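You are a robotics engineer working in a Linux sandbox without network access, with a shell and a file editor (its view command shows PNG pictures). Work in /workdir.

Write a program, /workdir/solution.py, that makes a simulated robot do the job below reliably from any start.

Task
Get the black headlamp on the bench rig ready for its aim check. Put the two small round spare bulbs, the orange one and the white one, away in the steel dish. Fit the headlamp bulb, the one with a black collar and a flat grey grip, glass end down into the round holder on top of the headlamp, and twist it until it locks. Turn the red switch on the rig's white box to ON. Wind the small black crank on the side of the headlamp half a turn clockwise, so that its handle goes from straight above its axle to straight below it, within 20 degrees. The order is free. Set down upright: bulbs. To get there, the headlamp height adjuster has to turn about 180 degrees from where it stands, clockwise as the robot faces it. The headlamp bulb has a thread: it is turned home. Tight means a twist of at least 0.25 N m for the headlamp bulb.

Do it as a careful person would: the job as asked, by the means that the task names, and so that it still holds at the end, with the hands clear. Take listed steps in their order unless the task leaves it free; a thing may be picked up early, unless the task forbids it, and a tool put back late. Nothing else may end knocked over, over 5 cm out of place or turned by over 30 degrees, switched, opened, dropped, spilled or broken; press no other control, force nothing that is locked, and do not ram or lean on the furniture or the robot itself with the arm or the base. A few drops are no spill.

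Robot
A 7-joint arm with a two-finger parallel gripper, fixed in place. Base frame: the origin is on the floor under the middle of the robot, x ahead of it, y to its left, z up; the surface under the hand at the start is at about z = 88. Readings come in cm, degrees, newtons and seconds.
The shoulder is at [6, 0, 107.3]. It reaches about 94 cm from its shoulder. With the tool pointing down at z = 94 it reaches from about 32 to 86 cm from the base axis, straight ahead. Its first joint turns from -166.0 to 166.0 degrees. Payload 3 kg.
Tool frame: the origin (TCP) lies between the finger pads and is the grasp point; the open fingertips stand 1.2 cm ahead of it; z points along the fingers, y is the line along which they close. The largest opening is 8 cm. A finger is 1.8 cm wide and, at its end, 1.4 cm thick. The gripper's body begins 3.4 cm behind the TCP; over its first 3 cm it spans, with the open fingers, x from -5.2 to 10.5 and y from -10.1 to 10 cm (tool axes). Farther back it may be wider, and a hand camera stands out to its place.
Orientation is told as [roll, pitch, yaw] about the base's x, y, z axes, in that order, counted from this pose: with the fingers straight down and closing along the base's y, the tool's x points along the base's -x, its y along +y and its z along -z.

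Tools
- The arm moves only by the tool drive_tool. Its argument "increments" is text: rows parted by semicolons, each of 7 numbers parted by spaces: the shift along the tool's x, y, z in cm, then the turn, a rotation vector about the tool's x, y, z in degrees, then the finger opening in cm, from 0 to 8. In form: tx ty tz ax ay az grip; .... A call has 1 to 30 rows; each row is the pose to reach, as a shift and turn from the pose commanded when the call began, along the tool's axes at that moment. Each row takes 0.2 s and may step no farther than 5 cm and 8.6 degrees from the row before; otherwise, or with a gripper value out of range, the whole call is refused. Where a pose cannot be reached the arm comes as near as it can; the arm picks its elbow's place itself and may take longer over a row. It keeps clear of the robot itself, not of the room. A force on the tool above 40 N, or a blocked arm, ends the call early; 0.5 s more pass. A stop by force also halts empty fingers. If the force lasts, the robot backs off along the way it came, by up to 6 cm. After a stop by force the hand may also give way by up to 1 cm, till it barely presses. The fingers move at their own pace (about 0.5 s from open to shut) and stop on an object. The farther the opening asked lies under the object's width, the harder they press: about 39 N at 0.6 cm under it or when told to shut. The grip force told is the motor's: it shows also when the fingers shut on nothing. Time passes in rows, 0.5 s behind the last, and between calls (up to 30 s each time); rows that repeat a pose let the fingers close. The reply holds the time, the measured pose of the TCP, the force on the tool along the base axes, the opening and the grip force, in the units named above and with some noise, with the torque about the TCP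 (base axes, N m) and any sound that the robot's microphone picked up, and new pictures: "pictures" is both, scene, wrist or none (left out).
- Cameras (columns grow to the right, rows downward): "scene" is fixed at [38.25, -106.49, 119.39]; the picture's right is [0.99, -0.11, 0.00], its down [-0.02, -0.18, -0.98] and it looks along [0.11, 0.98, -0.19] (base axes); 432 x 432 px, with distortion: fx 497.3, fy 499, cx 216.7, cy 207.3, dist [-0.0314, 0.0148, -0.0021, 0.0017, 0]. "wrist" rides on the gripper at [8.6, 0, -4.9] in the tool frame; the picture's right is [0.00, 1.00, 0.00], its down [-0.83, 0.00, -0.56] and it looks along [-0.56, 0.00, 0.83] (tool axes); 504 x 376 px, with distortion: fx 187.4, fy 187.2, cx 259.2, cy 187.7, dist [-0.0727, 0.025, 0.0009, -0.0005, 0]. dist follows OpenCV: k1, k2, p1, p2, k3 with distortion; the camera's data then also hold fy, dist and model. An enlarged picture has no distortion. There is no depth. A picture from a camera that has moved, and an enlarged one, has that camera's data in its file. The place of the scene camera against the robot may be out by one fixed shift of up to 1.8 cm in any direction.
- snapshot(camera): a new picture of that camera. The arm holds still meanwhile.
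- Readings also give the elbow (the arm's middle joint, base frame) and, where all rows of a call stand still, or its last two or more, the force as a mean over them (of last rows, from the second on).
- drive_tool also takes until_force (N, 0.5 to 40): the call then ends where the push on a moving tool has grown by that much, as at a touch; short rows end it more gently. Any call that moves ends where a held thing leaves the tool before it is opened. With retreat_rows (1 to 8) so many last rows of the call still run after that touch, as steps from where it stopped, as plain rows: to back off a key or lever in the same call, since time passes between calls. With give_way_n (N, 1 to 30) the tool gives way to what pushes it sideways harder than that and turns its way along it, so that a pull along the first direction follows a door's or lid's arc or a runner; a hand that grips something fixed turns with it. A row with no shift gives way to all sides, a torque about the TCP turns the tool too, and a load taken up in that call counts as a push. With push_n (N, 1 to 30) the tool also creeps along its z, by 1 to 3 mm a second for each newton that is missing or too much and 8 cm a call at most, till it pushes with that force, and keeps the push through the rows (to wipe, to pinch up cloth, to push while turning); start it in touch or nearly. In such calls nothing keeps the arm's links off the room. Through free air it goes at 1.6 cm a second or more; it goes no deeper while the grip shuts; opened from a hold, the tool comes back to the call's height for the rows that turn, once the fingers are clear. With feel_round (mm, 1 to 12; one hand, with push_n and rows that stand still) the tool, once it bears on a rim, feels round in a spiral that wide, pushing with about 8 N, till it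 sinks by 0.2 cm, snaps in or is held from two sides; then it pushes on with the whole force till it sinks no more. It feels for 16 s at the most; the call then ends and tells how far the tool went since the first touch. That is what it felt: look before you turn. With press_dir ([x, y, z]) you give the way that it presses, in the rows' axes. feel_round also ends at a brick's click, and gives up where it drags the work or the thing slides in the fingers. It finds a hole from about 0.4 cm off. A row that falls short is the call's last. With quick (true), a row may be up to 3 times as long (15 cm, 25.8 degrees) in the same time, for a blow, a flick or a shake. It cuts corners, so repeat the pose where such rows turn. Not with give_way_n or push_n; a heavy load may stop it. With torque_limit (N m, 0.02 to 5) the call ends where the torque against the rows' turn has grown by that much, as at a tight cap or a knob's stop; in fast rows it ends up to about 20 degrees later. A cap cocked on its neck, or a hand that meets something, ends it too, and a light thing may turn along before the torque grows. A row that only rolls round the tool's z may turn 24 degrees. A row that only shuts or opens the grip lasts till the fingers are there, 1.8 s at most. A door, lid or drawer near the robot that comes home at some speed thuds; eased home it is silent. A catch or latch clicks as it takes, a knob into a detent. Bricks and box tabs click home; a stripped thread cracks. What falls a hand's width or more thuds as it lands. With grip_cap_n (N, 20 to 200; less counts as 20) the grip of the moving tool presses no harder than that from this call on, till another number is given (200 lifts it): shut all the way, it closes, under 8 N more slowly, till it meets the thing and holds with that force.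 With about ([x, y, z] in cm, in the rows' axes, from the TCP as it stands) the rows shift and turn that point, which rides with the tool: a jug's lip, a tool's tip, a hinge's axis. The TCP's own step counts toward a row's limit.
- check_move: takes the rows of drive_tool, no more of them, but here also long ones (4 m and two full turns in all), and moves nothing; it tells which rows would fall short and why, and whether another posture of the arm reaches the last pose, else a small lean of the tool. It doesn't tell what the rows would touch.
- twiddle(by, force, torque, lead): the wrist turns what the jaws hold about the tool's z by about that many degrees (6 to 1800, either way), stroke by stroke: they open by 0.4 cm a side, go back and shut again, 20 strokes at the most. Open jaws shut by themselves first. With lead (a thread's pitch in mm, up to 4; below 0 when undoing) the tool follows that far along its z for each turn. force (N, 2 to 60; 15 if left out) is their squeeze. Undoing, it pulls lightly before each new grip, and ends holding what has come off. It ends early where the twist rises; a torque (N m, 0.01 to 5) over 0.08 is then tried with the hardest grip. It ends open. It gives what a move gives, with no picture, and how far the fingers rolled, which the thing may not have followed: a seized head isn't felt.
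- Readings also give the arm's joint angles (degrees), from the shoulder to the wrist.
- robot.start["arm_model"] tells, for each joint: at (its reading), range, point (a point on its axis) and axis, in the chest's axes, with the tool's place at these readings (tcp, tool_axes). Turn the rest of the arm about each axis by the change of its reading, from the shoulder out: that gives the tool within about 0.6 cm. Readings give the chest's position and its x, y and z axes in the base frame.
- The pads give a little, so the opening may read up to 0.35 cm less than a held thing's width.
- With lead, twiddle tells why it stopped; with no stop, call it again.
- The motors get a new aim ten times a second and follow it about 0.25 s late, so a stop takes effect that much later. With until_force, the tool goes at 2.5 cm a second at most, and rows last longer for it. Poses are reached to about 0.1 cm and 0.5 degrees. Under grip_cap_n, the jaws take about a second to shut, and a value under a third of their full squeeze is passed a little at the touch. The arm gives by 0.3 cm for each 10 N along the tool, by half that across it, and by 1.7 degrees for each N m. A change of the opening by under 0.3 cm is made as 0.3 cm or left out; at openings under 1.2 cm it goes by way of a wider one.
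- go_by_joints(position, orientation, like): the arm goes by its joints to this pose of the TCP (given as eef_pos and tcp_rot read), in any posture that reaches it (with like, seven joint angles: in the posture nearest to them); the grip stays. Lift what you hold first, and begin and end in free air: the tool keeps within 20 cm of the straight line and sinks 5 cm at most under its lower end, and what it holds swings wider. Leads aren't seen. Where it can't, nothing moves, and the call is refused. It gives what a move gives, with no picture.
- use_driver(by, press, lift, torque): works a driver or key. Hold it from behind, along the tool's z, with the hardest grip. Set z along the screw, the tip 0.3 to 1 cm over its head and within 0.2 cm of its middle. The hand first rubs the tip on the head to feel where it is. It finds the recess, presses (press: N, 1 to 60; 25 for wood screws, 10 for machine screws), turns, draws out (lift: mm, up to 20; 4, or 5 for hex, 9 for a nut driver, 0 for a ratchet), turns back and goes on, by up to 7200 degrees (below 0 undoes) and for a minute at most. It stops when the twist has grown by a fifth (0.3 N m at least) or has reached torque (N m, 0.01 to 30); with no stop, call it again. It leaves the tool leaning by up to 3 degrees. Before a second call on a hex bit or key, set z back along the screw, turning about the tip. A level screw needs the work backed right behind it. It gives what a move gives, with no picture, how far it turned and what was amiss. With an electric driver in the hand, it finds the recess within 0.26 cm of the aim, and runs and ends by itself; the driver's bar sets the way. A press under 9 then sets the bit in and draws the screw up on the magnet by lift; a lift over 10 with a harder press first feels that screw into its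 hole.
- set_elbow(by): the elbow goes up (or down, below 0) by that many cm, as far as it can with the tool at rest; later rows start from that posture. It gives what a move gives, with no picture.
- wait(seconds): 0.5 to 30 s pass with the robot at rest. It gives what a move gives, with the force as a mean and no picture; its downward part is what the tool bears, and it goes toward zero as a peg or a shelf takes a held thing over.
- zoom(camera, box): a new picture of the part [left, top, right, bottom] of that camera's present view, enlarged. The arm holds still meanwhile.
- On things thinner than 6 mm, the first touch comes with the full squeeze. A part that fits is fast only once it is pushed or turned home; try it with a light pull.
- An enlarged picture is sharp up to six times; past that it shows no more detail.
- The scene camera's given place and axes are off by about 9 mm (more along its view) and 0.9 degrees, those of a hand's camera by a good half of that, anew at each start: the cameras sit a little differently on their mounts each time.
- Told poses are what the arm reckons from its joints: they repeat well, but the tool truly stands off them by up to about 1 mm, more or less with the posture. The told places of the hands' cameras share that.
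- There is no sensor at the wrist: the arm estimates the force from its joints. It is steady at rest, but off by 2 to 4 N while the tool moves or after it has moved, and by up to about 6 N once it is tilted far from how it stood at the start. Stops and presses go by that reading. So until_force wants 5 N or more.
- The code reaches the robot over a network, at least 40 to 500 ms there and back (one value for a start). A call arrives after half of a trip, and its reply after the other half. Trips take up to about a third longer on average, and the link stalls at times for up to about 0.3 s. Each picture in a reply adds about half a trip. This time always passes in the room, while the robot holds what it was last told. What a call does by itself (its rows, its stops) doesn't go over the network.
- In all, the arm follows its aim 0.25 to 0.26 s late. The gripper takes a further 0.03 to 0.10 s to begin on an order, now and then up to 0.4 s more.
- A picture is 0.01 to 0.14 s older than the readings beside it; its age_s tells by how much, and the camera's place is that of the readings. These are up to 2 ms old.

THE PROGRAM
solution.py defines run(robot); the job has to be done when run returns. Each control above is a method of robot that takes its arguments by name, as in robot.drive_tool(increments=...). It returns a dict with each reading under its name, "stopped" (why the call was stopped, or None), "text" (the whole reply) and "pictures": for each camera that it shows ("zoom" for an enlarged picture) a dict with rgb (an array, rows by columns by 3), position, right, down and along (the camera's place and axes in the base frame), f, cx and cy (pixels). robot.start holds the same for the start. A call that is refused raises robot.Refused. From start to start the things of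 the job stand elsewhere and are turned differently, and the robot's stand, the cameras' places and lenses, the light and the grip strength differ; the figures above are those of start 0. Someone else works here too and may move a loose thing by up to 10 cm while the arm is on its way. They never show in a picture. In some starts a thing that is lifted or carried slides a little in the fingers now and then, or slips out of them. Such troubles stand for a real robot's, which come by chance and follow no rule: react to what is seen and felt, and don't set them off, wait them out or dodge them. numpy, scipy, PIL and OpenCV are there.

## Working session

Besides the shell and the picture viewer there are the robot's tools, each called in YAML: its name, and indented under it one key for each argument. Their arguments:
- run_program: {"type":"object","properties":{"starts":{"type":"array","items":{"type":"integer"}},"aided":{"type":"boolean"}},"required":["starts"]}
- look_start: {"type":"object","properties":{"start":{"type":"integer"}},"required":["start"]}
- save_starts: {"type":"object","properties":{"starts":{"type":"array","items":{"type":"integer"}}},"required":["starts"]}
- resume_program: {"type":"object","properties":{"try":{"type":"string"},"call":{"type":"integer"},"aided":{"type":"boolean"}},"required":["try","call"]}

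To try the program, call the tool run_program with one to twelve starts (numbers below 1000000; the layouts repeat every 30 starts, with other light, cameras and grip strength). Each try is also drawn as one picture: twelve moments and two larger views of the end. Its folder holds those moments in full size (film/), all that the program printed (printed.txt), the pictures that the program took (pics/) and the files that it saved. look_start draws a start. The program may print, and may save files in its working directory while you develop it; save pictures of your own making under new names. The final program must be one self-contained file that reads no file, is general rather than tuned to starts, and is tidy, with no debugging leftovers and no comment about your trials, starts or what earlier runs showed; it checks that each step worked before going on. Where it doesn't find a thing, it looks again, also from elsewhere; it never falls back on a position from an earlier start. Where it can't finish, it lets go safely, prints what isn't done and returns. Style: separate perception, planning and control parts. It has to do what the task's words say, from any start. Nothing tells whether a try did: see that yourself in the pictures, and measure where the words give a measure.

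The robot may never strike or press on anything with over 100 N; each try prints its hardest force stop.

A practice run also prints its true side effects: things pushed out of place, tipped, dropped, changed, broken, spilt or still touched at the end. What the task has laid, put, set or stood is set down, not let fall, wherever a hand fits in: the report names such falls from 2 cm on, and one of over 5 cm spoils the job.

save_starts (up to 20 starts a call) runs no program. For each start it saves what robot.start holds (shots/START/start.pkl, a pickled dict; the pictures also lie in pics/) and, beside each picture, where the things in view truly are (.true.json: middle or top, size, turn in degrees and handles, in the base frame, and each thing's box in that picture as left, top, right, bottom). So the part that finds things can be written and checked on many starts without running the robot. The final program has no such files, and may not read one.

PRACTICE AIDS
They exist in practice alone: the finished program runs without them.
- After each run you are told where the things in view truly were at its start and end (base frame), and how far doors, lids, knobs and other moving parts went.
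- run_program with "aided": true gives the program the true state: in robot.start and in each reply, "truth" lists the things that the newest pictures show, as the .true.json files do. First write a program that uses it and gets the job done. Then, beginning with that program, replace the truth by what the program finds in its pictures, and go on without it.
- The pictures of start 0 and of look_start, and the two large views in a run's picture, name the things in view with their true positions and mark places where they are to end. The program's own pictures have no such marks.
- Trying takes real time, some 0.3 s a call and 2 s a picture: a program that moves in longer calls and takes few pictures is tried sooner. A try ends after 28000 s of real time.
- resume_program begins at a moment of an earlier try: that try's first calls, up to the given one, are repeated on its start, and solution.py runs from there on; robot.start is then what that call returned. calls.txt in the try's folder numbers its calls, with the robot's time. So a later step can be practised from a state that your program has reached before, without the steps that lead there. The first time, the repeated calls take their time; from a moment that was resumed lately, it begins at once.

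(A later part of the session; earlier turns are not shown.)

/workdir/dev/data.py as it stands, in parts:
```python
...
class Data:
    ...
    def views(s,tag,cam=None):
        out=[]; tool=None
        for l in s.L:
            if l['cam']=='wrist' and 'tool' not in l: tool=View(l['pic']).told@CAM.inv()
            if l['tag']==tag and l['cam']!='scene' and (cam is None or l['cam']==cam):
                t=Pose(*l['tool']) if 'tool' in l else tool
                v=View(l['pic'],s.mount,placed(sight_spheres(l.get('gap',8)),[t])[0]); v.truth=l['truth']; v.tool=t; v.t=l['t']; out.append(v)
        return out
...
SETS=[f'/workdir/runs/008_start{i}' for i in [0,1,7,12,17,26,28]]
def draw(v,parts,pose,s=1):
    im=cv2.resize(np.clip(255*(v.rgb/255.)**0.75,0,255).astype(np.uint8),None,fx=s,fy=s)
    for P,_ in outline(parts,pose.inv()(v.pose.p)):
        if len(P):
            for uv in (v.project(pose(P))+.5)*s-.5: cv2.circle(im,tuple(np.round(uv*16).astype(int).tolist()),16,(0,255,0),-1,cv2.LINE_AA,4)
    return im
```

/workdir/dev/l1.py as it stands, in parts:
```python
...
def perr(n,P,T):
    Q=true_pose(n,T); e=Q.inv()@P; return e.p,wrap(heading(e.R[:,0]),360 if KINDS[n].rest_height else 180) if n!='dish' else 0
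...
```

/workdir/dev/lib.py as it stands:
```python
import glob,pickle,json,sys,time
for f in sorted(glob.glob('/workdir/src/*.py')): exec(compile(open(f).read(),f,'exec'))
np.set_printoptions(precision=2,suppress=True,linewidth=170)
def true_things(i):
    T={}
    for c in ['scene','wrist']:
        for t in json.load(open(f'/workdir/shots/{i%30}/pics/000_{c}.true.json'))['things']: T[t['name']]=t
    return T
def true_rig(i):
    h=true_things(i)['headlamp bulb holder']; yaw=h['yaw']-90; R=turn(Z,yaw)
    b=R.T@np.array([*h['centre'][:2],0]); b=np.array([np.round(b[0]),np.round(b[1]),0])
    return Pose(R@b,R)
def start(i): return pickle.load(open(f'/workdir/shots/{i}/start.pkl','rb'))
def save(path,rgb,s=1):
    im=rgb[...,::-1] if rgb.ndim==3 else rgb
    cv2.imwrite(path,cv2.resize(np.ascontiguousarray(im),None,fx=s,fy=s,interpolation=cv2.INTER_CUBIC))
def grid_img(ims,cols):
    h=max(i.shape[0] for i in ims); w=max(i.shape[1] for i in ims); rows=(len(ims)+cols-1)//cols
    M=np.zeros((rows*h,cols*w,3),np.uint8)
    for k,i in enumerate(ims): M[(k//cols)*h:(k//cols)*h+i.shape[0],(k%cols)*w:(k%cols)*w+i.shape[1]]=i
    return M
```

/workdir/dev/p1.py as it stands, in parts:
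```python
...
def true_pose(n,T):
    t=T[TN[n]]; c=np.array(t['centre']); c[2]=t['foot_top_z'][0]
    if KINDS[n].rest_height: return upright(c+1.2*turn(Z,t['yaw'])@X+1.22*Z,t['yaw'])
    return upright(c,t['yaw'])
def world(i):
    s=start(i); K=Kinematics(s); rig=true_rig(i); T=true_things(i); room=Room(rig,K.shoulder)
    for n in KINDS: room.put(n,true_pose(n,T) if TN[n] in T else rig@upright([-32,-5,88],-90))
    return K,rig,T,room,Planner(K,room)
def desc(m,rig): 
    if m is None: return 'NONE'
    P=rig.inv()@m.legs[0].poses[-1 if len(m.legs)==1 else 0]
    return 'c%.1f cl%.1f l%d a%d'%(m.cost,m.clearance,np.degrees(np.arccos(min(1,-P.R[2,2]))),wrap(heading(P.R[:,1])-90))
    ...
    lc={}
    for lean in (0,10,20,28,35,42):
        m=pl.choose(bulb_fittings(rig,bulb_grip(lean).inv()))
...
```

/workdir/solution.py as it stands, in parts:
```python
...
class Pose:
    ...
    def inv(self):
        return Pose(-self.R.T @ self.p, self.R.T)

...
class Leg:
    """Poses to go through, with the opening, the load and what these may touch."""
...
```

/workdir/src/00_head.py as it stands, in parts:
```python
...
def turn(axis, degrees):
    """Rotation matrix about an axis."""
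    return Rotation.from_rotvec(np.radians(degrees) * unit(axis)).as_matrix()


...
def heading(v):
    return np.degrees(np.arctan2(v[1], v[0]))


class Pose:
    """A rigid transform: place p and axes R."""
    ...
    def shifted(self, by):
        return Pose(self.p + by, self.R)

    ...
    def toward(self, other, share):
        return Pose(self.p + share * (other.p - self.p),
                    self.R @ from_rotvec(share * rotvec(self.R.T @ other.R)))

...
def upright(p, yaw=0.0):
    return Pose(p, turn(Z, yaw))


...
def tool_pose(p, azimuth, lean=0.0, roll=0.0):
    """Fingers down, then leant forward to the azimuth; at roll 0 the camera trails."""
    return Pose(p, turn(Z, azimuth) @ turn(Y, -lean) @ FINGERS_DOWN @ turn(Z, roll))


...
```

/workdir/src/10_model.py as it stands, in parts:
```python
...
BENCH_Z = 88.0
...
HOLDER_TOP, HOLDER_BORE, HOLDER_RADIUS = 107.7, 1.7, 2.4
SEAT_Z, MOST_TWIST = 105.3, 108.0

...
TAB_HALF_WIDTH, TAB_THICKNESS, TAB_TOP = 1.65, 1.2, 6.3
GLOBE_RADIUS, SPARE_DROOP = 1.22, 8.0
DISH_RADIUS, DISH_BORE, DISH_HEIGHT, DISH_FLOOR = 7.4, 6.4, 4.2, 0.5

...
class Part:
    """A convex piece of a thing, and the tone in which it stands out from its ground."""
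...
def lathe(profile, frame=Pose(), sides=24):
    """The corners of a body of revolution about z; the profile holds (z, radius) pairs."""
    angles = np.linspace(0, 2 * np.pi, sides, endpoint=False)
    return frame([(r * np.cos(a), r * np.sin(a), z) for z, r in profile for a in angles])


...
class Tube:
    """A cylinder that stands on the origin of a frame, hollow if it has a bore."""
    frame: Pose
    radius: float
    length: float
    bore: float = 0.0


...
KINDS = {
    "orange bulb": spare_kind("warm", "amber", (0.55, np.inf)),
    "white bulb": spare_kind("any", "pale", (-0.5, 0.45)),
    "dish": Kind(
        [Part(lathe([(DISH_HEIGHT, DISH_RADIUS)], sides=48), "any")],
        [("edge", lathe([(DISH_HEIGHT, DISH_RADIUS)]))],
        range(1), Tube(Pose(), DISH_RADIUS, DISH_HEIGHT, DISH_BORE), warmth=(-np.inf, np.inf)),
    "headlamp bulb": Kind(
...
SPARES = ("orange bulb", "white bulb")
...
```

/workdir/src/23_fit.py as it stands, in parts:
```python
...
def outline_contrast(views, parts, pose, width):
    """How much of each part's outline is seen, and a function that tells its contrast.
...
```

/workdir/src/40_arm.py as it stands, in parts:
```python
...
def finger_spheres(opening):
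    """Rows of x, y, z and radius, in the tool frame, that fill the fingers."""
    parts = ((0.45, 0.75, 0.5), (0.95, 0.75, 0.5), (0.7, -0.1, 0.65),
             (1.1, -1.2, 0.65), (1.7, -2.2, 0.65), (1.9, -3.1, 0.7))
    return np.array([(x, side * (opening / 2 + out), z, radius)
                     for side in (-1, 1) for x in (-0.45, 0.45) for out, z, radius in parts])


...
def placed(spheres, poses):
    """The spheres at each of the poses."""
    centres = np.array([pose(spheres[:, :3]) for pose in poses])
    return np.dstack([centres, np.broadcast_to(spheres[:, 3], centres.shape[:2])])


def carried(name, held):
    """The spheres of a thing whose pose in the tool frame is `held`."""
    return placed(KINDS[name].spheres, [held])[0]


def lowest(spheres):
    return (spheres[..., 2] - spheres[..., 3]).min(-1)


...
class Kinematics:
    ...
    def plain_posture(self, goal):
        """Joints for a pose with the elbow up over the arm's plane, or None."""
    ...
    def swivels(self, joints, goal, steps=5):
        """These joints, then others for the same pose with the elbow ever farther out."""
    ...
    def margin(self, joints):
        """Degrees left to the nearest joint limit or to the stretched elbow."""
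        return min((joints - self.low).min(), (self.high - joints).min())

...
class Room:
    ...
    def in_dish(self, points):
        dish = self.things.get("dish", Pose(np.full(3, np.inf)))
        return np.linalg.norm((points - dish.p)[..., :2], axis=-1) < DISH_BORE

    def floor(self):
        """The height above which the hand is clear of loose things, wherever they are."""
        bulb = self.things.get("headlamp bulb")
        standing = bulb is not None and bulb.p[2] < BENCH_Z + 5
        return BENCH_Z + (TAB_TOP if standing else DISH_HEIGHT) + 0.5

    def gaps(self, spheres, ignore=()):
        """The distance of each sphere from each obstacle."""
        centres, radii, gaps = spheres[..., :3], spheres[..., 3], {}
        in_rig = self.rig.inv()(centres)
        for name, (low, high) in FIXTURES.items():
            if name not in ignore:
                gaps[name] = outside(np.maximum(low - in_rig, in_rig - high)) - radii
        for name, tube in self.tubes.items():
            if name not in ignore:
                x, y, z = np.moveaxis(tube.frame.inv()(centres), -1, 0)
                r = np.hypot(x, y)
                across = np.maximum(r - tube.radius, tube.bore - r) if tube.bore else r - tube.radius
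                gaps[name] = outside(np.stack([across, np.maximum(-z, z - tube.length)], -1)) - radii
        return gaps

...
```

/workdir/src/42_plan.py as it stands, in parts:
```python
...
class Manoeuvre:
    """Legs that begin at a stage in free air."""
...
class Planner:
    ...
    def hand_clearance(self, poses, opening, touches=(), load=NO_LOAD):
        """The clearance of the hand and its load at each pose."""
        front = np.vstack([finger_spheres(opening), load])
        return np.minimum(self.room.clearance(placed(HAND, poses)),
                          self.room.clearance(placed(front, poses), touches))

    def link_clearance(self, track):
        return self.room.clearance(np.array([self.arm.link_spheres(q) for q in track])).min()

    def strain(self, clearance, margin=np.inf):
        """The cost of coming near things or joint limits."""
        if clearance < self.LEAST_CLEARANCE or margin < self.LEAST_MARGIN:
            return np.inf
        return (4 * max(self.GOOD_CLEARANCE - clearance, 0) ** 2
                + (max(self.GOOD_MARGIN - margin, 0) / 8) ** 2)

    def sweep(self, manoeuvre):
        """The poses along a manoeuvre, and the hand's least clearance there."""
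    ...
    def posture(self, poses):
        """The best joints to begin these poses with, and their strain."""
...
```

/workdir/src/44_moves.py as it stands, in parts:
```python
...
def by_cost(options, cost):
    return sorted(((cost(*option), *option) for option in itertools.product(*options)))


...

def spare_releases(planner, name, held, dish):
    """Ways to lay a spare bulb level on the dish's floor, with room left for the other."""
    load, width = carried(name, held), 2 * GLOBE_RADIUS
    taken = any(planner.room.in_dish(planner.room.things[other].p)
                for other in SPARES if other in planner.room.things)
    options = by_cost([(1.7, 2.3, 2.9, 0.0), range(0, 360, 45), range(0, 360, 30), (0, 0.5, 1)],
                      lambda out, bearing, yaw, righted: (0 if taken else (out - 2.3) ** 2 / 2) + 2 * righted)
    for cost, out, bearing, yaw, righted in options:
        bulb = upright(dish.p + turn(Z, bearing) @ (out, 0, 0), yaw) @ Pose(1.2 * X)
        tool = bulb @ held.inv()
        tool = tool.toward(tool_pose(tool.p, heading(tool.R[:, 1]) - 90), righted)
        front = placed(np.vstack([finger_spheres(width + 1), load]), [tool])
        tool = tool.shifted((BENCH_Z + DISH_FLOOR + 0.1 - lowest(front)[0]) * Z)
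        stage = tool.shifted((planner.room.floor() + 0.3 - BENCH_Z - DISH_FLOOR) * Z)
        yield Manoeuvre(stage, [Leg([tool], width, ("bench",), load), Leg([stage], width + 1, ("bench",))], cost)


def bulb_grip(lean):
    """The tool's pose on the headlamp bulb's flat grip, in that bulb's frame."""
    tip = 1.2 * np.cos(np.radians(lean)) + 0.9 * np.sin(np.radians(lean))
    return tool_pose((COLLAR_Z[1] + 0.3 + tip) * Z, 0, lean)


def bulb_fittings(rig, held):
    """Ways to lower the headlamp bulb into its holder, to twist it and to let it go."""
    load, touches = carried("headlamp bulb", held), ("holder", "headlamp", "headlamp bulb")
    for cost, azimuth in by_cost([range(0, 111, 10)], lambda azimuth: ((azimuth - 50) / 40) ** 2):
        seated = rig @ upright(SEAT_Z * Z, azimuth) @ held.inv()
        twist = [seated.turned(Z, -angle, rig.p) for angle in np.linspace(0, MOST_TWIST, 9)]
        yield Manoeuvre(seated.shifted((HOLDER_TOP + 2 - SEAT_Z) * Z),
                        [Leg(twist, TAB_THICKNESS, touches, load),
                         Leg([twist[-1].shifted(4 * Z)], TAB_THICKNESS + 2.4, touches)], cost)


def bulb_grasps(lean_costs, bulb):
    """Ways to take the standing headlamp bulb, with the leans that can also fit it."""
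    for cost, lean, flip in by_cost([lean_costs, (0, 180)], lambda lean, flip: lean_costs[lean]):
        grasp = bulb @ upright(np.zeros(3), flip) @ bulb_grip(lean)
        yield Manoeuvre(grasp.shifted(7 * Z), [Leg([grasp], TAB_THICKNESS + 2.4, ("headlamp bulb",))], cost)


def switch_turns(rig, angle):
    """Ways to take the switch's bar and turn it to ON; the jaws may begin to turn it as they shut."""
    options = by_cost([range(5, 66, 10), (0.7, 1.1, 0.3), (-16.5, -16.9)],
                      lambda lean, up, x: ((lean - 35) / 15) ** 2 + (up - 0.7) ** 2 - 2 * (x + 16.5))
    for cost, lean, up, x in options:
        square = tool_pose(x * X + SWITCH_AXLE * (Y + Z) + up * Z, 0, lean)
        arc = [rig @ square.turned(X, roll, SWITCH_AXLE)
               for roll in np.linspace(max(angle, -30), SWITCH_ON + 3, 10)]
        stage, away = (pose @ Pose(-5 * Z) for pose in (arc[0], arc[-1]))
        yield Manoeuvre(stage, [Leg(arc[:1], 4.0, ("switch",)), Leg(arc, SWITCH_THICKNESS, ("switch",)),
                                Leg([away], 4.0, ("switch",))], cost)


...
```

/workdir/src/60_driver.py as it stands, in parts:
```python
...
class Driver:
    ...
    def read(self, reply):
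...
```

```bash
cd /workdir; sed -i 's/^SEAT_Z, MOST_TWIST = 105.3, 108.0/SEAT_Z, MOST_TWIST = 105.3, 98.0/' src/10_model.py
python3 - <<'E'
s=open('src/44_moves.py').read()
s=s.replace("by_cost([range(0, 111, 10)], lambda azimuth: ((azimuth - 50) / 40) ** 2)","by_cost([range(26, 75, 3)], lambda azimuth: ((azimuth - 50) / 40) ** 2)")
a=s.index('def spare_releases'); b=s.index('def bulb_grip')
s=s[:a]+'''def spare_releases(planner, name, held, dish):
    """Ways to lay a spare bulb level on the dish's floor, with room left for the other."""
    room, load, width = planner.room, carried(name, held), 2 * GLOBE_RADIUS
    first = not any(room.in_dish(room.things[other].p) for other in SPARES if other in room.things)
    options = by_cost([(2.3, 1.6, 3.0), range(0, 360, 30), range(0, 360, 45), (0, 0.5, 1)],
                      lambda out, bearing, skew, righted: first * (abs(out - 2.3) + (skew % 180 != 90)) + 2 * righted)
    front, tools = np.vstack([finger_spheres(width + 1), load]), []
    for _, out, bearing, skew, righted in options:
        tool = dish @ upright(turn(Z, bearing) @ (out, 0, 0), bearing + skew) @ Pose(1.1 * X) @ held.inv()
        tool = tool.toward(tool_pose(tool.p, heading(tool.R[:, 1]) - 90), righted) if righted else tool
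        tools.append(tool.shifted((BENCH_Z + DISH_FLOOR + 0.1 - lowest(placed(front, [tool]))[0]) * Z))
    gaps = planner.hand_clearance(tools, width + 1, ("bench",), load)
    for k in np.argsort([option[0] + planner.strain(gap) for option, gap in zip(options, gaps)])[:100]:
        stage = tools[k].shifted((room.floor() + 0.3 - BENCH_Z - DISH_FLOOR) * Z)
        yield Manoeuvre(stage, [Leg([tools[k]], width, ("bench",), load), Leg([stage], width + 1, ("bench",))],
                        options[k][0] + planner.strain(gaps[k]))


'''+s[b:]
open('src/44_moves.py','w').write(s)
E
sed -i 's/for lean in (0,10,20,28,35,42)/for lean in (20,28,35,42,48)/' dev/p1.py
(python3 dev/p1.py $(seq 0 14) > /tmp/o1 2>&1 & python3 dev/p1.py $(seq 15 29) > /tmp/o2 2>&1; wait); cat /tmp/o1 /tmp/o2 | sed 's/crank c0.. cl... l.. a0, c0.. cl... l.. a0, c0.. cl... l.. a0,//; s/sw c1.3 cl1.1 l44 a0//' | grep -v '^ *$'
```

```text
0 {20: 0.6, 28: 1.3, 35: 2.3, 42: 3.5, 48: 4.6} c0.6 cl2.0 l20 a90 2s | o c5.8 cl2.6 l9 a-69 > c1.6 cl1.2 l10 a-99 | w c3.0 cl1.1 l12 a93 > c5.8 cl0.6 l12 a-90 | 2s 
1 {20: 0.6, 28: 1.3, 35: 2.0, 42: 3.0, 48: 4.0} c0.6 cl2.0 l20 a90 1s | o c5.2 cl0.9 l18 a72 > c2.0 cl1.4 l9 a-87 | w NONE 1s 
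     crank c0.2 cl4.0 l44 a0, c0.2 cl2.7 l44 a0, c1.1 cl3.3 l44 a0, 
2 {20: 0.6, 28: 1.3, 35: 2.2, 42: 3.2, 48: 4.4} c0.6 cl2.0 l20 a90 1s | o c0.0 cl2.4 l0 a-90 > c1.2 cl1.3 l0 a-58 | w c0.0 cl2.4 l0 a90 > c5.8 cl0.6 l0 a122 | 1s 
3 {20: 0.6, 28: 1.3, 35: 2.2, 42: 3.4, 48: 4.5} c0.6 cl2.0 l20 a90 2s | o c0.0 cl2.4 l0 a15 > c1.2 cl1.3 l0 a-118 | w c0.0 cl1.4 l0 a45 > c5.8 cl0.6 l0 a62 | 1s 
4 {20: 0.6, 28: 1.3, 35: 2.1, 42: 3.2, 48: 4.3} c0.6 cl2.0 l20 a90 1s | o c0.3 cl2.4 l0 a132 > c1.2 cl1.3 l0 a91 | w c0.0 cl2.4 l0 a30 > c5.8 cl0.6 l0 a-89 | 1s 
5 {48: 9.2} c9.2 cl1.4 l48 a90 4s | o c0.0 cl2.4 l0 a-168 > c3.1 cl1.3 l0 a-152 | w c8.9 cl0.7 l33 a92 > c10.3 cl0.5 l16 a-114 | 1s 
    sw c3.5 cl1.1 l44 a0  
6 {20: 0.6, 28: 1.3, 35: 2.1, 42: 3.2, 48: 4.3} c0.6 cl2.0 l20 a90 1s | o c0.0 cl2.4 l0 a-70 > c1.2 cl1.3 l0 a14 | w c0.8 cl2.0 l9 a80 > c6.6 cl0.6 l9 a-176 | 1s 
7 {35: 2.4, 42: 3.5, 48: 4.4} c2.4 cl1.7 l34 a90 2s | o c0.1 cl2.4 l0 a50 > c1.2 cl1.3 l0 a119 | w NONE 0s 
8 {20: 0.6, 28: 1.3, 35: 2.0, 42: 3.1, 48: 4.2} c0.6 cl2.0 l20 a90 1s | o c0.3 cl2.4 l0 a76 > c1.2 cl1.3 l0 a94 | w c8.0 cl1.4 l40 a-174 > c3.9 cl0.9 l20 a43 | 1s 
9 {20: 0.6, 28: 1.3, 35: 2.2, 42: 3.4, 48: 4.5} c0.6 cl2.0 l20 a90 2s | o c0.0 cl2.4 l0 a-40 > c1.2 cl1.3 l0 a-21 | w c2.5 cl1.4 l21 a-21 > c8.0 cl0.5 l10 a-8 | 1s 
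10 {20: 0.6, 28: 1.3, 35: 2.2, 42: 3.4, 48: 4.5} c0.6 cl2.0 l20 a90 2s | o c0.0 cl2.4 l0 a-54 > c1.2 cl1.3 l0 a-15 | w c0.3 cl1.4 l9 a-88 > c9.1 cl0.7 l0 a165 | 1s 
11 {20: 0.6, 28: 1.3, 35: 2.0, 42: 3.1, 48: 4.3} c0.6 cl2.0 l20 a90 1s | o c0.0 cl2.4 l0 a153 > c1.2 cl1.3 l0 a39 | w c2.3 cl1.4 l20 a79 > c7.0 cl0.5 l20 a28 | 1s 
    sw c2.7 cl0.7 l44 a0  
12 {28: 1.5, 35: 2.7, 42: 3.9, 48: 4.7} c1.5 cl1.8 l27 a90 2s | o c0.0 cl2.2 l0 a39 > c1.2 cl1.3 l0 a-47 | w c0.0 cl2.4 l0 a15 > c5.8 cl0.6 l0 a132 | 1s 
    sw c1.8 cl1.3 l52 a0  
13 {20: 0.6, 28: 1.3, 35: 2.2, 42: 3.2, 48: 4.5} c0.6 cl2.0 l20 a90 1s | o c0.4 cl1.4 l9 a39 > c1.6 cl1.2 l9 a-129 | w c1.4 cl2.6 l10 a49 > c5.8 cl0.6 l9 a50 | 1s 
14 {20: 2.2, 28: 1.3, 35: 2.5, 42: 3.6, 48: 4.6} c1.3 cl1.8 l27 a90 2s | o c0.0 cl2.4 l0 a-83 > c1.2 cl1.3 l0 a-78 | w c0.6 cl2.4 l0 a160 > c5.8 cl0.6 l0 a102 | 1s 
    sw c1.6 cl1.0 l52 a0  
15 {20: 0.6, 28: 1.3, 35: 2.1, 42: 3.3, 48: 4.5} c0.6 cl2.0 l20 a90 2s | o c0.0 cl2.4 l0 a11 > c1.2 cl1.3 l0 a-57 | w c1.4 cl2.6 l9 a108 > c5.8 cl0.6 l9 a122 | 1s 
16 {35: 2.1, 42: 3.3, 48: 4.2} c2.1 cl1.7 l34 a90 2s | o c0.0 cl2.4 l0 a61 > c1.2 cl1.3 l0 a-56 | w c8.3 cl1.2 l33 a143 > c4.3 cl0.9 l16 a-103 | 1s 
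17 {28: 1.3, 35: 2.0, 42: 3.1, 48: 4.1} c1.3 cl1.8 l27 a90 1s | o c0.0 cl2.4 l0 a-66 > c1.2 cl1.3 l0 a103 | w c9.6 cl0.5 l15 a112 > c8.7 cl0.5 l8 a82 | 1s 
18 {35: 3.2, 42: 4.1, 48: 4.7} c3.2 cl1.7 l34 a90 2s | o c0.0 cl2.4 l0 a-100 > c1.2 cl1.3 l0 a-21 | w c0.0 cl2.4 l0 a95 > c6.2 cl0.6 l0 a159 | 1s 
19 {20: 0.6, 28: 1.3, 35: 2.0, 42: 3.1, 48: 4.3} c0.6 cl2.0 l20 a90 1s | o c0.4 cl2.6 l9 a76 > c1.6 cl1.2 l9 a-44 | w c1.7 cl1.2 l20 a41 > c5.8 cl0.6 l20 a-44 | 1s 
20 {35: 2.9, 42: 3.8, 48: 4.6} c5.5 cl0.7 l34 a90 2s | o c0.0 cl2.3 l0 a78 > c1.2 cl1.3 l0 a-110 | w c0.2 cl2.4 l0 a112 > c5.8 cl0.6 l0 a-109 | 1s 
21 {20: 0.6, 28: 1.3, 35: 2.0, 42: 3.1, 48: 4.2} c0.6 cl2.0 l20 a90 1s | o c2.4 cl1.0 l20 a-37 > c2.1 cl1.6 l10 a-86 | w c0.3 cl1.2 l0 a-14 > c11.4 cl0.3 l0 a-87 | 1s 
22 {28: 1.3, 35: 2.0, 42: 3.1, 48: 4.1} c1.3 cl1.8 l27 a90 1s | o c0.3 cl1.8 l9 a56 > c1.6 cl1.2 l9 a10 | w c0.0 cl2.4 l0 a-48 > c5.8 cl0.6 l0 a10 | 1s 
23 {20: 0.6, 28: 1.3, 35: 2.2, 42: 3.2, 48: 4.4} c0.6 cl2.0 l20 a90 1s | o c0.0 cl2.4 l0 a-22 > c1.2 cl1.3 l0 a88 | w c0.3 cl2.4 l0 a-96 > c5.8 cl0.6 l0 a-92 | 1s 
24 {20: 2.3, 28: 1.3, 35: 2.6, 42: 3.6, 48: 4.6} c1.3 cl1.8 l27 a90 2s | o c0.9 cl1.4 l10 a-38 > c1.6 cl1.2 l10 a36 | w c0.8 cl2.4 l0 a39 > c5.8 cl0.6 l0 a25 | 1s 
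    sw c1.6 cl1.0 l52 a0  
25 {20: 0.6, 28: 1.3, 35: 2.2, 42: 3.4, 48: 4.5} c0.6 cl2.0 l20 a90 1s | o c0.3 cl2.4 l0 a94 > c1.3 cl1.3 l0 a-147 | w NONE 0s 
26 {20: 0.6, 28: 1.3, 35: 2.2, 42: 3.2, 48: 4.5} c0.6 cl2.0 l20 a90 1s | o c2.2 cl1.1 l12 a-45 > c2.4 cl1.3 l6 a23 | w c0.1 cl2.4 l0 a130 > NONE | 1s 
27 {35: 2.2, 42: 3.0, 48: 4.0} NONE 2s | o c0.0 cl2.4 l0 a-158 > c1.3 cl1.3 l0 a-120 | w c0.0 cl2.4 l0 a151 > c5.8 cl0.6 l0 a60 | 1s 
28 {28: 4.4, 35: 2.0, 42: 2.9, 48: 3.8} c2.0 cl1.7 l34 a90 1s | o c6.2 cl0.8 l30 a154 > c2.7 cl1.2 l15 a136 | w c0.0 cl2.4 l0 a-21 > NONE | 1s 
    sw c2.4 cl0.9 l44 a0  
29 {20: 0.6, 28: 1.3, 35: 2.0, 42: 3.1, 48: 4.3} c0.6 cl2.0 l20 a90 1s | o c1.8 cl2.3 l10 a41 > c1.6 cl1.2 l10 a-121 | w c0.4 cl1.2 l0 a168 > c5.8 cl0.6 l0 a59 | 1s 
```

```bash
cd /workdir; cat > /tmp/t.py <<'E'
exec(open('/workdir/dev/p1.py').read().split("if __name__")[0])
for i in [27,20,5,0,18]:
  K,rig,T,room,pl=world(i)
  for m in bulb_grasps({35:0,48:1},room.things['headlamp bulb']):
        poses,c=pl.sweep(m); q,s=pl.posture(poses); p0=K.plain_posture(poses[0])
        print(i,desc(m,rig),'%.1f %.1f'%(c,s),p0 is not None and p0.round(),[ (int(K.margin(x)),round(pl.link_clearance([x]),1)) for x in K.swivels(p0,poses[0])] if p0 is not None else '')
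E
python3 /tmp/t.py | sed 's/np.float64//g'
cat > /tmp/t2.py <<'E'
exec(open('/workdir/dev/l1.py').read().split("if __name__")[0])
ims=[]
for p in SETS[:4]:
    D=Data(p); z=D.views('dish'); T=z[0].truth; k=KINDS['dish']; P,q=fit(z,k.parts,true_pose('dish',T),(.3,.3,0,0,0,0)); print(perr('dish',P,T),q)
    rs=np.arange(5.4,7.3,.1)
    print(np.array([outline_contrast(z,[Part(lathe([(0.5,r)],sides=48),'any')],P,.06)[1](np.zeros((1,6)))[0,0] for r in rs]))
    ims.append(draw(z[0],k.parts+[Part(lathe([(0.5,6.4)],sides=48),'any',1,False)][:0],P)); ims.append(draw(z[0],[Part(lathe([(0.5,6.4)],sides=48),'any')],P))
save('/tmp/a.png',grid_img(ims[1::2],2),1.3)
E
python3 /tmp/t2.py
```

```text
27 c0.0 cl0.0 l34 a-90 -0.5 inf [ 51.   4.   9. 126. -38.  67. 126.] [(-6, (11.4)), (-7, (11.4)), (-6, (11.5)), (-8, (11.4)), (-5, (11.4)), (-9, (11.4)), (-4, (11.4)), (-11, (11.2)), (-3, (11.4)), (-14, (10.6)), (-2, (10.9))]
27 c0.0 cl0.0 l34 a90 -0.0 0.0 [  50.    1.  -10.  130.   41.   61. -120.] [(44, (11.5)), (44, (11.5)), (44, (11.5)), (44, (11.5)), (44, (11.5)), (44, (11.5)), (44, (11.5)), (44, (11.5)), (44, (11.5)), (45, (11.3)), (44, (11.5))]
27 c1.0 cl0.0 l48 a-90 -0.4 inf [ 53.   8.  11. 123. -48.  77. 133.] [(-14, (11.3)), (-15, (11.2)), (-13, (11.3)), (-16, (11.1)), (-12, (11.3)), (-18, (10.9)), (-10, (11.2)), (-20, (10.2)), (-9, (11.0)), (-24, (8.7)), (-6, (9.3))]
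27 c1.0 cl0.0 l48 a90 -0.4 0.0 [  48.    4.  -13.  128.   52.   70. -129.] [(46, (11.4)), (46, (11.4)), (45, (11.4)), (46, (11.4)), (45, (11.4)), (46, (11.3)), (45, (11.4)), (46, (11.0)), (45, (11.4)), (47, (10.0)), (45, (11.3))]
20 c0.0 cl0.0 l34 a-89 -0.4 2.7 [-62.   1.  10. 131. -45.  54. 113.] [(6, (11.5)), (6, (11.5)), (6, (11.5)), (5, (11.5)), (6, (11.5)), (5, (11.5)), (6, (11.5)), (5, (11.5)), (6, (11.5)), (3, (11.4)), (7, (11.5))]
20 c0.0 cl0.0 l34 a90 0.7 0.0 [ -64.   10.   -8.  117.   34.   74. -132.] [(56, (11.2)), (56, (11.2)), (57, (11.1)), (56, (11.1)), (57, (11.0)), (56, (11.0)), (57, (10.7)), (46, (10.8)), (58, (10.1)), (34, (10.3)), (59, (8.7))]
20 c1.0 cl0.0 l48 a-89 -0.4 inf [-61.   3.  13. 130. -59.  61. 124.] [(-5, (11.5)), (-4, (11.5)), (-5, (11.5)), (-4, (11.5)), (-6, (11.4)), (-4, (11.5)), (-6, (11.4)), (-3, (11.4)), (-8, (11.2)), (-2, (11.4)), (-10, (10.5))]
20 c1.0 cl0.0 l48 a90 0.7 0.0 [ -66.   15.   -9.  113.   42.   85. -137.] [(61, (10.7)), (60, (10.7)), (61, (10.6)), (60, (10.7)), (61, (10.3)), (58, (10.5)), (62, (9.7)), (45, (10.0)), (61, (8.5)), (34, (9.1)), (58, (7.1))]
5 c0.0 cl0.0 l34 a-89 -0.4 0.7 [  56.   25.    3.   92.  -18.   94. -206.] [(2, (9.2)), (6, (9.0)), (0, (9.2)), (10, (8.6)), (-4, (8.9)), (14, (7.9)), (-9, (8.3)), (19, (7.0)), (-14, (7.5)), (24, (6.2)), (-21, (5.6))]
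5 c0.0 cl0.0 l34 a90 1.7 0.0 [ 60.   0.  -8. 135.  55.  25. -85.] [(38, (11.5)), (38, (11.5)), (38, (11.5)), (38, (11.5)), (38, (11.5)), (38, (11.5)), (38, (11.5)), (38, (11.5)), (38, (11.5)), (38, (11.5)), (33, (11.5))]
5 c1.0 cl0.0 l48 a-89 -0.4 0.6 [  59.   34.    3.   81.  -23.  108. -206.] [(2, (7.8)), (7, (7.6)), (-1, (7.8)), (11, (7.2)), (-6, (7.5)), (16, (6.6)), (-11, (7.0)), (20, (6.1)), (-17, (6.4)), (25, (5.8)), (-24, (5.9))]
5 c1.0 cl0.0 l48 a90 1.4 0.0 [  65.    1.  -14.  136.   85.   28. -112.] [(38, (11.5)), (38, (11.5)), (38, (11.5)), (38, (11.5)), (38, (11.5)), (38, (11.5)), (38, (11.5)), (38, (11.5)), (38, (11.5)), (38, (11.5)), (30, (11.4))]
0 c0.0 cl0.0 l34 a-89 -0.4 1.0 [-30.  -8.  13. 142. -47.  46. 107.] [(11, (11.2)), (10, (11.3)), (13, (11.2)), (9, (11.3)), (15, (11.1)), (7, (11.2)), (19, (10.8)), (6, (11.1)), (25, (10.1)), (4, (10.8)), (28, (9.0))]
0 c0.0 cl0.0 l34 a90 1.7 0.0 [ -27.    5.   -8.  123.   30.   76. -138.] [(51, (11.4)), (51, (11.4)), (51, (11.4)), (51, (11.4)), (51, (11.4)), (51, (11.3)), (51, (11.4)), (52, (11.0)), (50, (11.3)), (53, (10.2)), (50, (11.1))]
0 c1.0 cl0.0 l48 a-89 -0.4 inf [-31.  -7.  18. 142. -62.  52. 122.] [(-2, (11.3)), (-3, (11.4)), (-1, (11.3)), (-4, (11.4)), (0, (11.2)), (-4, (11.3)), (1, (10.9)), (-5, (11.3)), (6, (10.2)), (-6, (11.1)), (13, (8.8))]
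0 c1.0 cl0.0 l48 a90 1.3 0.0 [ -29.   11.  -10.  117.   37.   88. -143.] [(56, (11.1)), (56, (11.1)), (57, (11.0)), (56, (11.0)), (57, (10.8)), (55, (10.9)), (57, (10.4)), (55, (10.6)), (56, (9.5)), (55, (10.0)), (51, (7.9))]
18 c0.0 cl0.0 l34 a-89 -0.4 2.3 [ 27.   1.  10. 130. -46.  53. 112.] [(7, (11.5)), (7, (11.5)), (7, (11.5)), (6, (11.5)), (7, (11.5)), (6, (11.5)), (8, (11.5)), (5, (11.5)), (8, (11.5)), (3, (11.3)), (8, (11.5))]
18 c0.0 cl0.0 l34 a90 1.7 0.0 [  25.   11.   -7.  116.   33.   75. -133.] [(58, (11.1)), (58, (11.1)), (58, (11.0)), (57, (11.0)), (59, (10.9)), (57, (10.9)), (59, (10.6)), (57, (10.6)), (60, (9.8)), (56, (10.0)), (61, (8.3))]
18 c1.0 cl0.0 l48 a-89 -0.4 inf [ 27.   3.  13. 130. -60.  60. 123.] [(-4, (11.5)), (-4, (11.4)), (-4, (11.5)), (-5, (11.4)), (-3, (11.5)), (-6, (11.4)), (-3, (11.4)), (-7, (11.2)), (-2, (11.4)), (-9, (10.5)), (-1, (11.4))]
18 c1.0 cl0.0 l48 a90 1.4 0.0 [  22.   16.   -9.  111.   42.   86. -138.] [(63, (10.6)), (62, (10.6)), (63, (10.4)), (62, (10.5)), (63, (10.1)), (61, (10.3)), (64, (9.5)), (61, (9.8)), (60, (8.3)), (60, (8.8)), (57, (6.9))]
(array([0.07, 0.08, 0.  ]), 0) 0.5162448883056641
[0.1  0.11 0.17 0.2  0.23 0.25 0.27 0.25 0.23 0.26 0.25 0.24 0.28 0.25 0.27 0.26 0.23 0.27 0.24]
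(array([-0.16,  0.17,  0.  ]), 0) 0.4632760561429537
[0.1  0.12 0.13 0.19 0.21 0.26 0.28 0.3  0.32 0.28 0.34 0.33 0.37 0.32 0.35 0.33 0.26 0.24 0.2 ]
(array([-0.06, -0.2 ,  0.  ]), 0) 0.5215917367201585
[0.05 0.05 0.05 0.07 0.13 0.19 0.23 0.27 0.31 0.34 0.34 0.43 0.38 0.35 0.23 0.23 0.18 0.17 0.19]
(array([0.03, 0.01, 0.  ]), 0) 0.485905463878925
[0.06 0.08 0.12 0.16 0.18 0.2  0.22 0.22 0.28 0.28 0.29 0.33 0.33 0.38 0.38 0.33 0.25 0.24 0.2 ]
```

View /tmp/a.png

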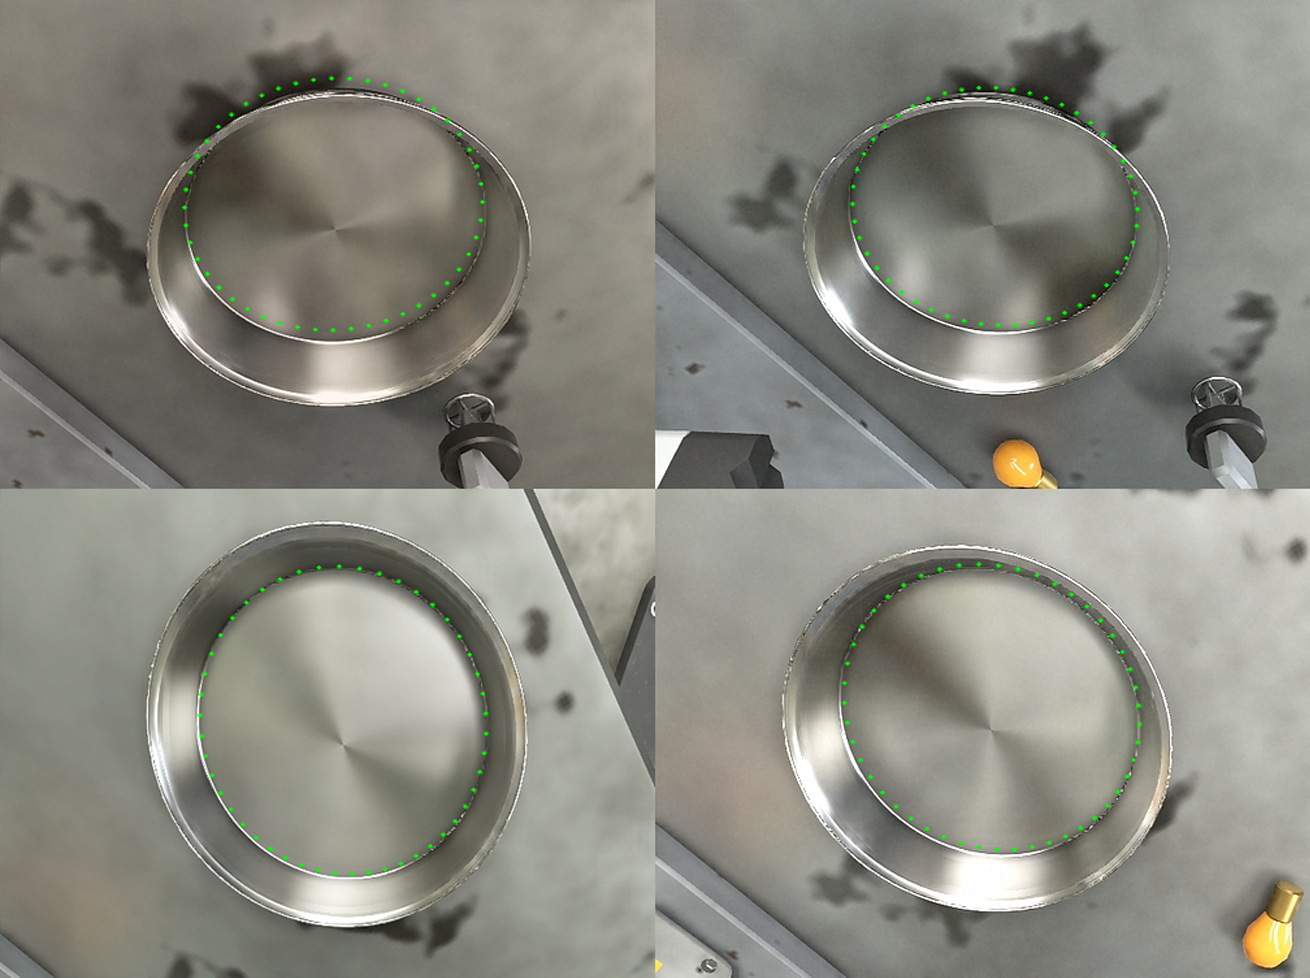

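```bash
cd /workdir; python3 - <<'E'
s=open('src/10_model.py').read()
s=s.replace('''    """A cylinder that stands on the origin of a frame, hollow if it has a bore."""
    frame: Pose
    radius: float
    length: float
    bore: float = 0.0
''','''    """A cylinder that stands on the origin of a frame; its bore, if any, widens by `flare`."""
    frame: Pose
    radius: float
    length: float
    bore: float = 0.0
    flare: float = 0.0
''')
s=s.replace('DISH_HEIGHT, DISH_BORE), warmth','DISH_HEIGHT, DISH_BORE, 0.6), warmth')
s=s.replace('DISH_RADIUS, DISH_BORE, DISH_HEIGHT, DISH_FLOOR = 7.4, 6.4,','DISH_RADIUS, DISH_BORE, DISH_HEIGHT, DISH_FLOOR = 7.4, 6.35,')
open('src/10_model.py','w').write(s)
s=open('src/40_arm.py').read()
s=s.replace('''                across = np.maximum(r - tube.radius, tube.bore - r) if tube.bore else r - tube.radius
''','''                bore = tube.bore + tube.flare * z / tube.length if tube.bore else -np.inf
                across = np.maximum(r - tube.radius, bore - r)
''')
open('src/40_arm.py','w').write(s)
s=open('src/44_moves.py').read()
s=s.replace('''    options = by_cost([(2.3, 1.6, 3.0), range(0, 360, 30), range(0, 360, 45), (0, 0.5, 1)],
                      lambda out, bearing, skew, righted: first * (abs(out - 2.3) + (skew % 180 != 90)) + 2 * righted)''','''    options = by_cost([(2.9, 2.4, 1.7), range(0, 360, 30), range(0, 360, 45), (0, 0.5, 1)],
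                      lambda out, bearing, skew, righted: first * (5 * (2.9 - out) + 2 * (skew != 180)) + 2 * righted)''')
a=s.index('def bulb_grasps'); b=s.index('def switch_turns')
s=s[:a]+'''def bulb_grasps(lean_costs, bulb):
    """Ways to take the standing headlamp bulb at one of the leans; the jaws turn it square."""
    options = by_cost([lean_costs, (0, 180), (0, -8, 8, -16, 16)],
                      lambda lean, flip, skew: lean_costs[lean] + (skew / 8) ** 2)
    for cost, lean, flip, skew in options:
        grasp = bulb @ upright(np.zeros(3), flip + skew) @ bulb_grip(lean)
        yield Manoeuvre(grasp.shifted(7 * Z), [Leg([grasp], TAB_THICKNESS + 2.8, ("headlamp bulb",))], cost)


'''+s[b:]
open('src/44_moves.py','w').write(s)
E
(python3 dev/p1.py $(seq 0 14) > /tmp/o1 2>&1 & python3 dev/p1.py $(seq 15 29) > /tmp/o2 2>&1; wait); cat /tmp/o1 /tmp/o2 | grep -v '^  ' | sed 's/{.*}//'
```

```text
0  c0.6 cl2.0 l20 a90 2s | o c5.8 cl2.6 l9 a-69 > c2.2 cl1.0 l10 a-99 | w c3.0 cl1.1 l12 a93 > c3.7 cl0.9 l6 a-90 | 1s 
1  c0.6 cl2.0 l20 a90 1s | o c5.2 cl0.9 l18 a72 > c2.5 cl1.1 l9 a92 | w NONE 1s 
2  c0.6 cl2.0 l20 a90 1s | o c0.0 cl2.4 l0 a-90 > c2.2 cl1.0 l0 a62 | w c0.0 cl2.4 l0 a90 > c2.2 cl1.0 l0 a-118 | 1s 
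3  c0.6 cl2.0 l20 a90 1s | o c0.0 cl2.4 l0 a15 > c2.2 cl1.0 l0 a-28 | w c0.0 cl1.4 l0 a45 > c2.2 cl1.0 l0 a152 | 1s 
4  c0.6 cl2.0 l20 a90 1s | o c0.3 cl2.4 l0 a132 > c2.2 cl1.0 l0 a91 | w c0.0 cl2.4 l0 a30 > c2.2 cl1.0 l0 a-89 | 1s 
5  c9.2 cl1.4 l48 a90 4s | o c0.0 cl2.4 l0 a-168 > c3.9 cl1.0 l0 a-152 | w c8.9 cl0.7 l33 a92 > c4.8 cl0.9 l16 a-114 | 1s 
6  c0.6 cl2.0 l20 a90 1s | o c0.0 cl2.4 l0 a-70 > c2.2 cl1.0 l0 a-46 | w c0.8 cl2.0 l9 a80 > c3.6 cl0.8 l9 a-11 | 1s 
7  c2.4 cl1.7 l34 a90 2s | o c0.1 cl2.4 l0 a50 > c2.2 cl1.0 l0 a-90 | w NONE 0s 
8  c0.6 cl2.0 l20 a90 1s | o c0.3 cl2.4 l0 a76 > c2.2 cl1.0 l0 a-56 | w c8.0 cl1.4 l40 a-174 > c2.2 cl1.4 l0 a-105 | 1s 
9  c0.6 cl2.0 l20 a90 1s | o c0.0 cl2.4 l0 a-40 > c2.2 cl1.0 l0 a39 | w c2.5 cl1.4 l21 a-21 > c3.4 cl1.0 l10 a51 | 1s 
10  c0.6 cl2.0 l20 a90 2s | o c0.0 cl2.4 l0 a-54 > c2.2 cl1.0 l0 a-45 | w c0.3 cl1.4 l9 a-88 > c2.2 cl1.0 l9 a135 | 1s 
11  c0.6 cl2.0 l20 a90 1s | o c0.0 cl2.4 l0 a153 > c2.2 cl1.0 l0 a-21 | w c2.3 cl1.4 l20 a79 > c2.3 cl1.1 l10 a-31 | 1s 
12  c1.5 cl1.8 l27 a90 2s | o c0.0 cl2.2 l0 a39 > c2.2 cl1.0 l0 a-47 | w c0.0 cl2.4 l0 a15 > c2.2 cl1.0 l0 a132 | 1s 
13  c0.6 cl2.0 l20 a90 1s | o c0.4 cl1.4 l9 a39 > c2.2 cl1.0 l9 a111 | w c1.4 cl2.6 l10 a49 > c2.2 cl1.0 l9 a-69 | 1s 
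14  c1.3 cl1.8 l27 a90 2s | o c0.0 cl2.4 l0 a-83 > c2.2 cl1.0 l0 a-18 | w c0.6 cl2.4 l0 a160 > c2.8 cl1.0 l0 a162 | 1s 
15  c0.6 cl2.0 l20 a90 2s | o c0.0 cl2.4 l0 a11 > c2.2 cl1.0 l0 a122 | w c1.4 cl2.6 l9 a108 > c2.2 cl1.0 l9 a-57 | 1s 
16  c2.1 cl1.7 l34 a90 2s | o c0.0 cl2.4 l0 a61 > c2.2 cl1.0 l0 a-26 | w c8.3 cl1.2 l33 a143 > c2.5 cl1.1 l16 a-103 | 1s 
17  c1.3 cl1.8 l27 a90 1s | o c0.0 cl2.4 l0 a-66 > c2.2 cl1.0 l0 a13 | w c9.6 cl0.5 l15 a112 > c3.6 cl0.9 l8 a-6 | 1s 
18  c3.2 cl1.7 l34 a90 2s | o c0.0 cl2.4 l0 a-100 > c2.2 cl1.0 l0 a68 | w c0.0 cl2.4 l0 a95 > c2.2 cl1.0 l0 a-111 | 1s 
19  c0.6 cl2.0 l20 a90 1s | o c0.4 cl2.6 l9 a76 > c2.2 cl1.0 l9 a-103 | w c1.7 cl1.2 l20 a41 > c2.6 cl0.9 l20 a-104 | 1s 
20  c3.9 cl1.7 l35 a82 2s | o c0.0 cl2.4 l0 a78 > c2.2 cl1.0 l0 a-20 | w c0.2 cl2.4 l0 a112 > c2.2 cl1.0 l0 a-19 | 1s 
21  c0.6 cl2.0 l20 a90 1s | o c2.4 cl1.0 l20 a-37 > c1.9 cl1.2 l10 a-86 | w c0.3 cl1.2 l0 a-14 > c4.0 cl0.8 l0 a-87 | 1s 
22  c1.3 cl1.8 l27 a90 1s | o c0.3 cl1.8 l9 a56 > c2.2 cl1.0 l9 a41 | w c0.0 cl2.4 l0 a-48 > c2.2 cl1.0 l0 a41 | 1s 
23  c0.6 cl2.0 l20 a90 1s | o c0.0 cl2.4 l0 a-22 > c2.2 cl1.0 l0 a118 | w c0.3 cl2.4 l0 a-96 > c2.2 cl1.0 l0 a-62 | 1s 
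24  c1.3 cl1.8 l27 a90 2s | o c0.9 cl1.4 l10 a-38 > c2.2 cl1.0 l10 a96 | w c0.8 cl2.4 l0 a39 > c2.2 cl1.0 l0 a86 | 1s 
25  c0.6 cl2.0 l20 a90 2s | o c0.3 cl2.4 l0 a94 > c2.2 cl1.0 l0 a32 | w NONE 0s 
26  c0.6 cl2.0 l20 a90 1s | o c2.2 cl1.1 l12 a-45 > c3.6 cl0.9 l6 a23 | w c0.1 cl2.4 l0 a130 > c11.3 cl0.3 l0 a11 | 1s 
27  c6.2 cl1.5 l34 a106 2s | o c0.0 cl2.4 l0 a-158 > c2.2 cl1.0 l0 a149 | w c0.0 cl2.4 l0 a151 > c2.2 cl1.0 l0 a-30 | 1s 
28  c2.0 cl1.7 l34 a90 1s | o c6.2 cl0.8 l30 a154 > c4.1 cl1.2 l15 a-133 | w c0.0 cl2.4 l0 a-21 > NONE | 1s 
29  c0.6 cl2.0 l20 a90 1s | o c1.8 cl2.3 l10 a41 > c2.2 cl1.0 l10 a-31 | w c0.4 cl1.2 l0 a168 > c2.2 cl1.0 l0 a149 | 1s 
```

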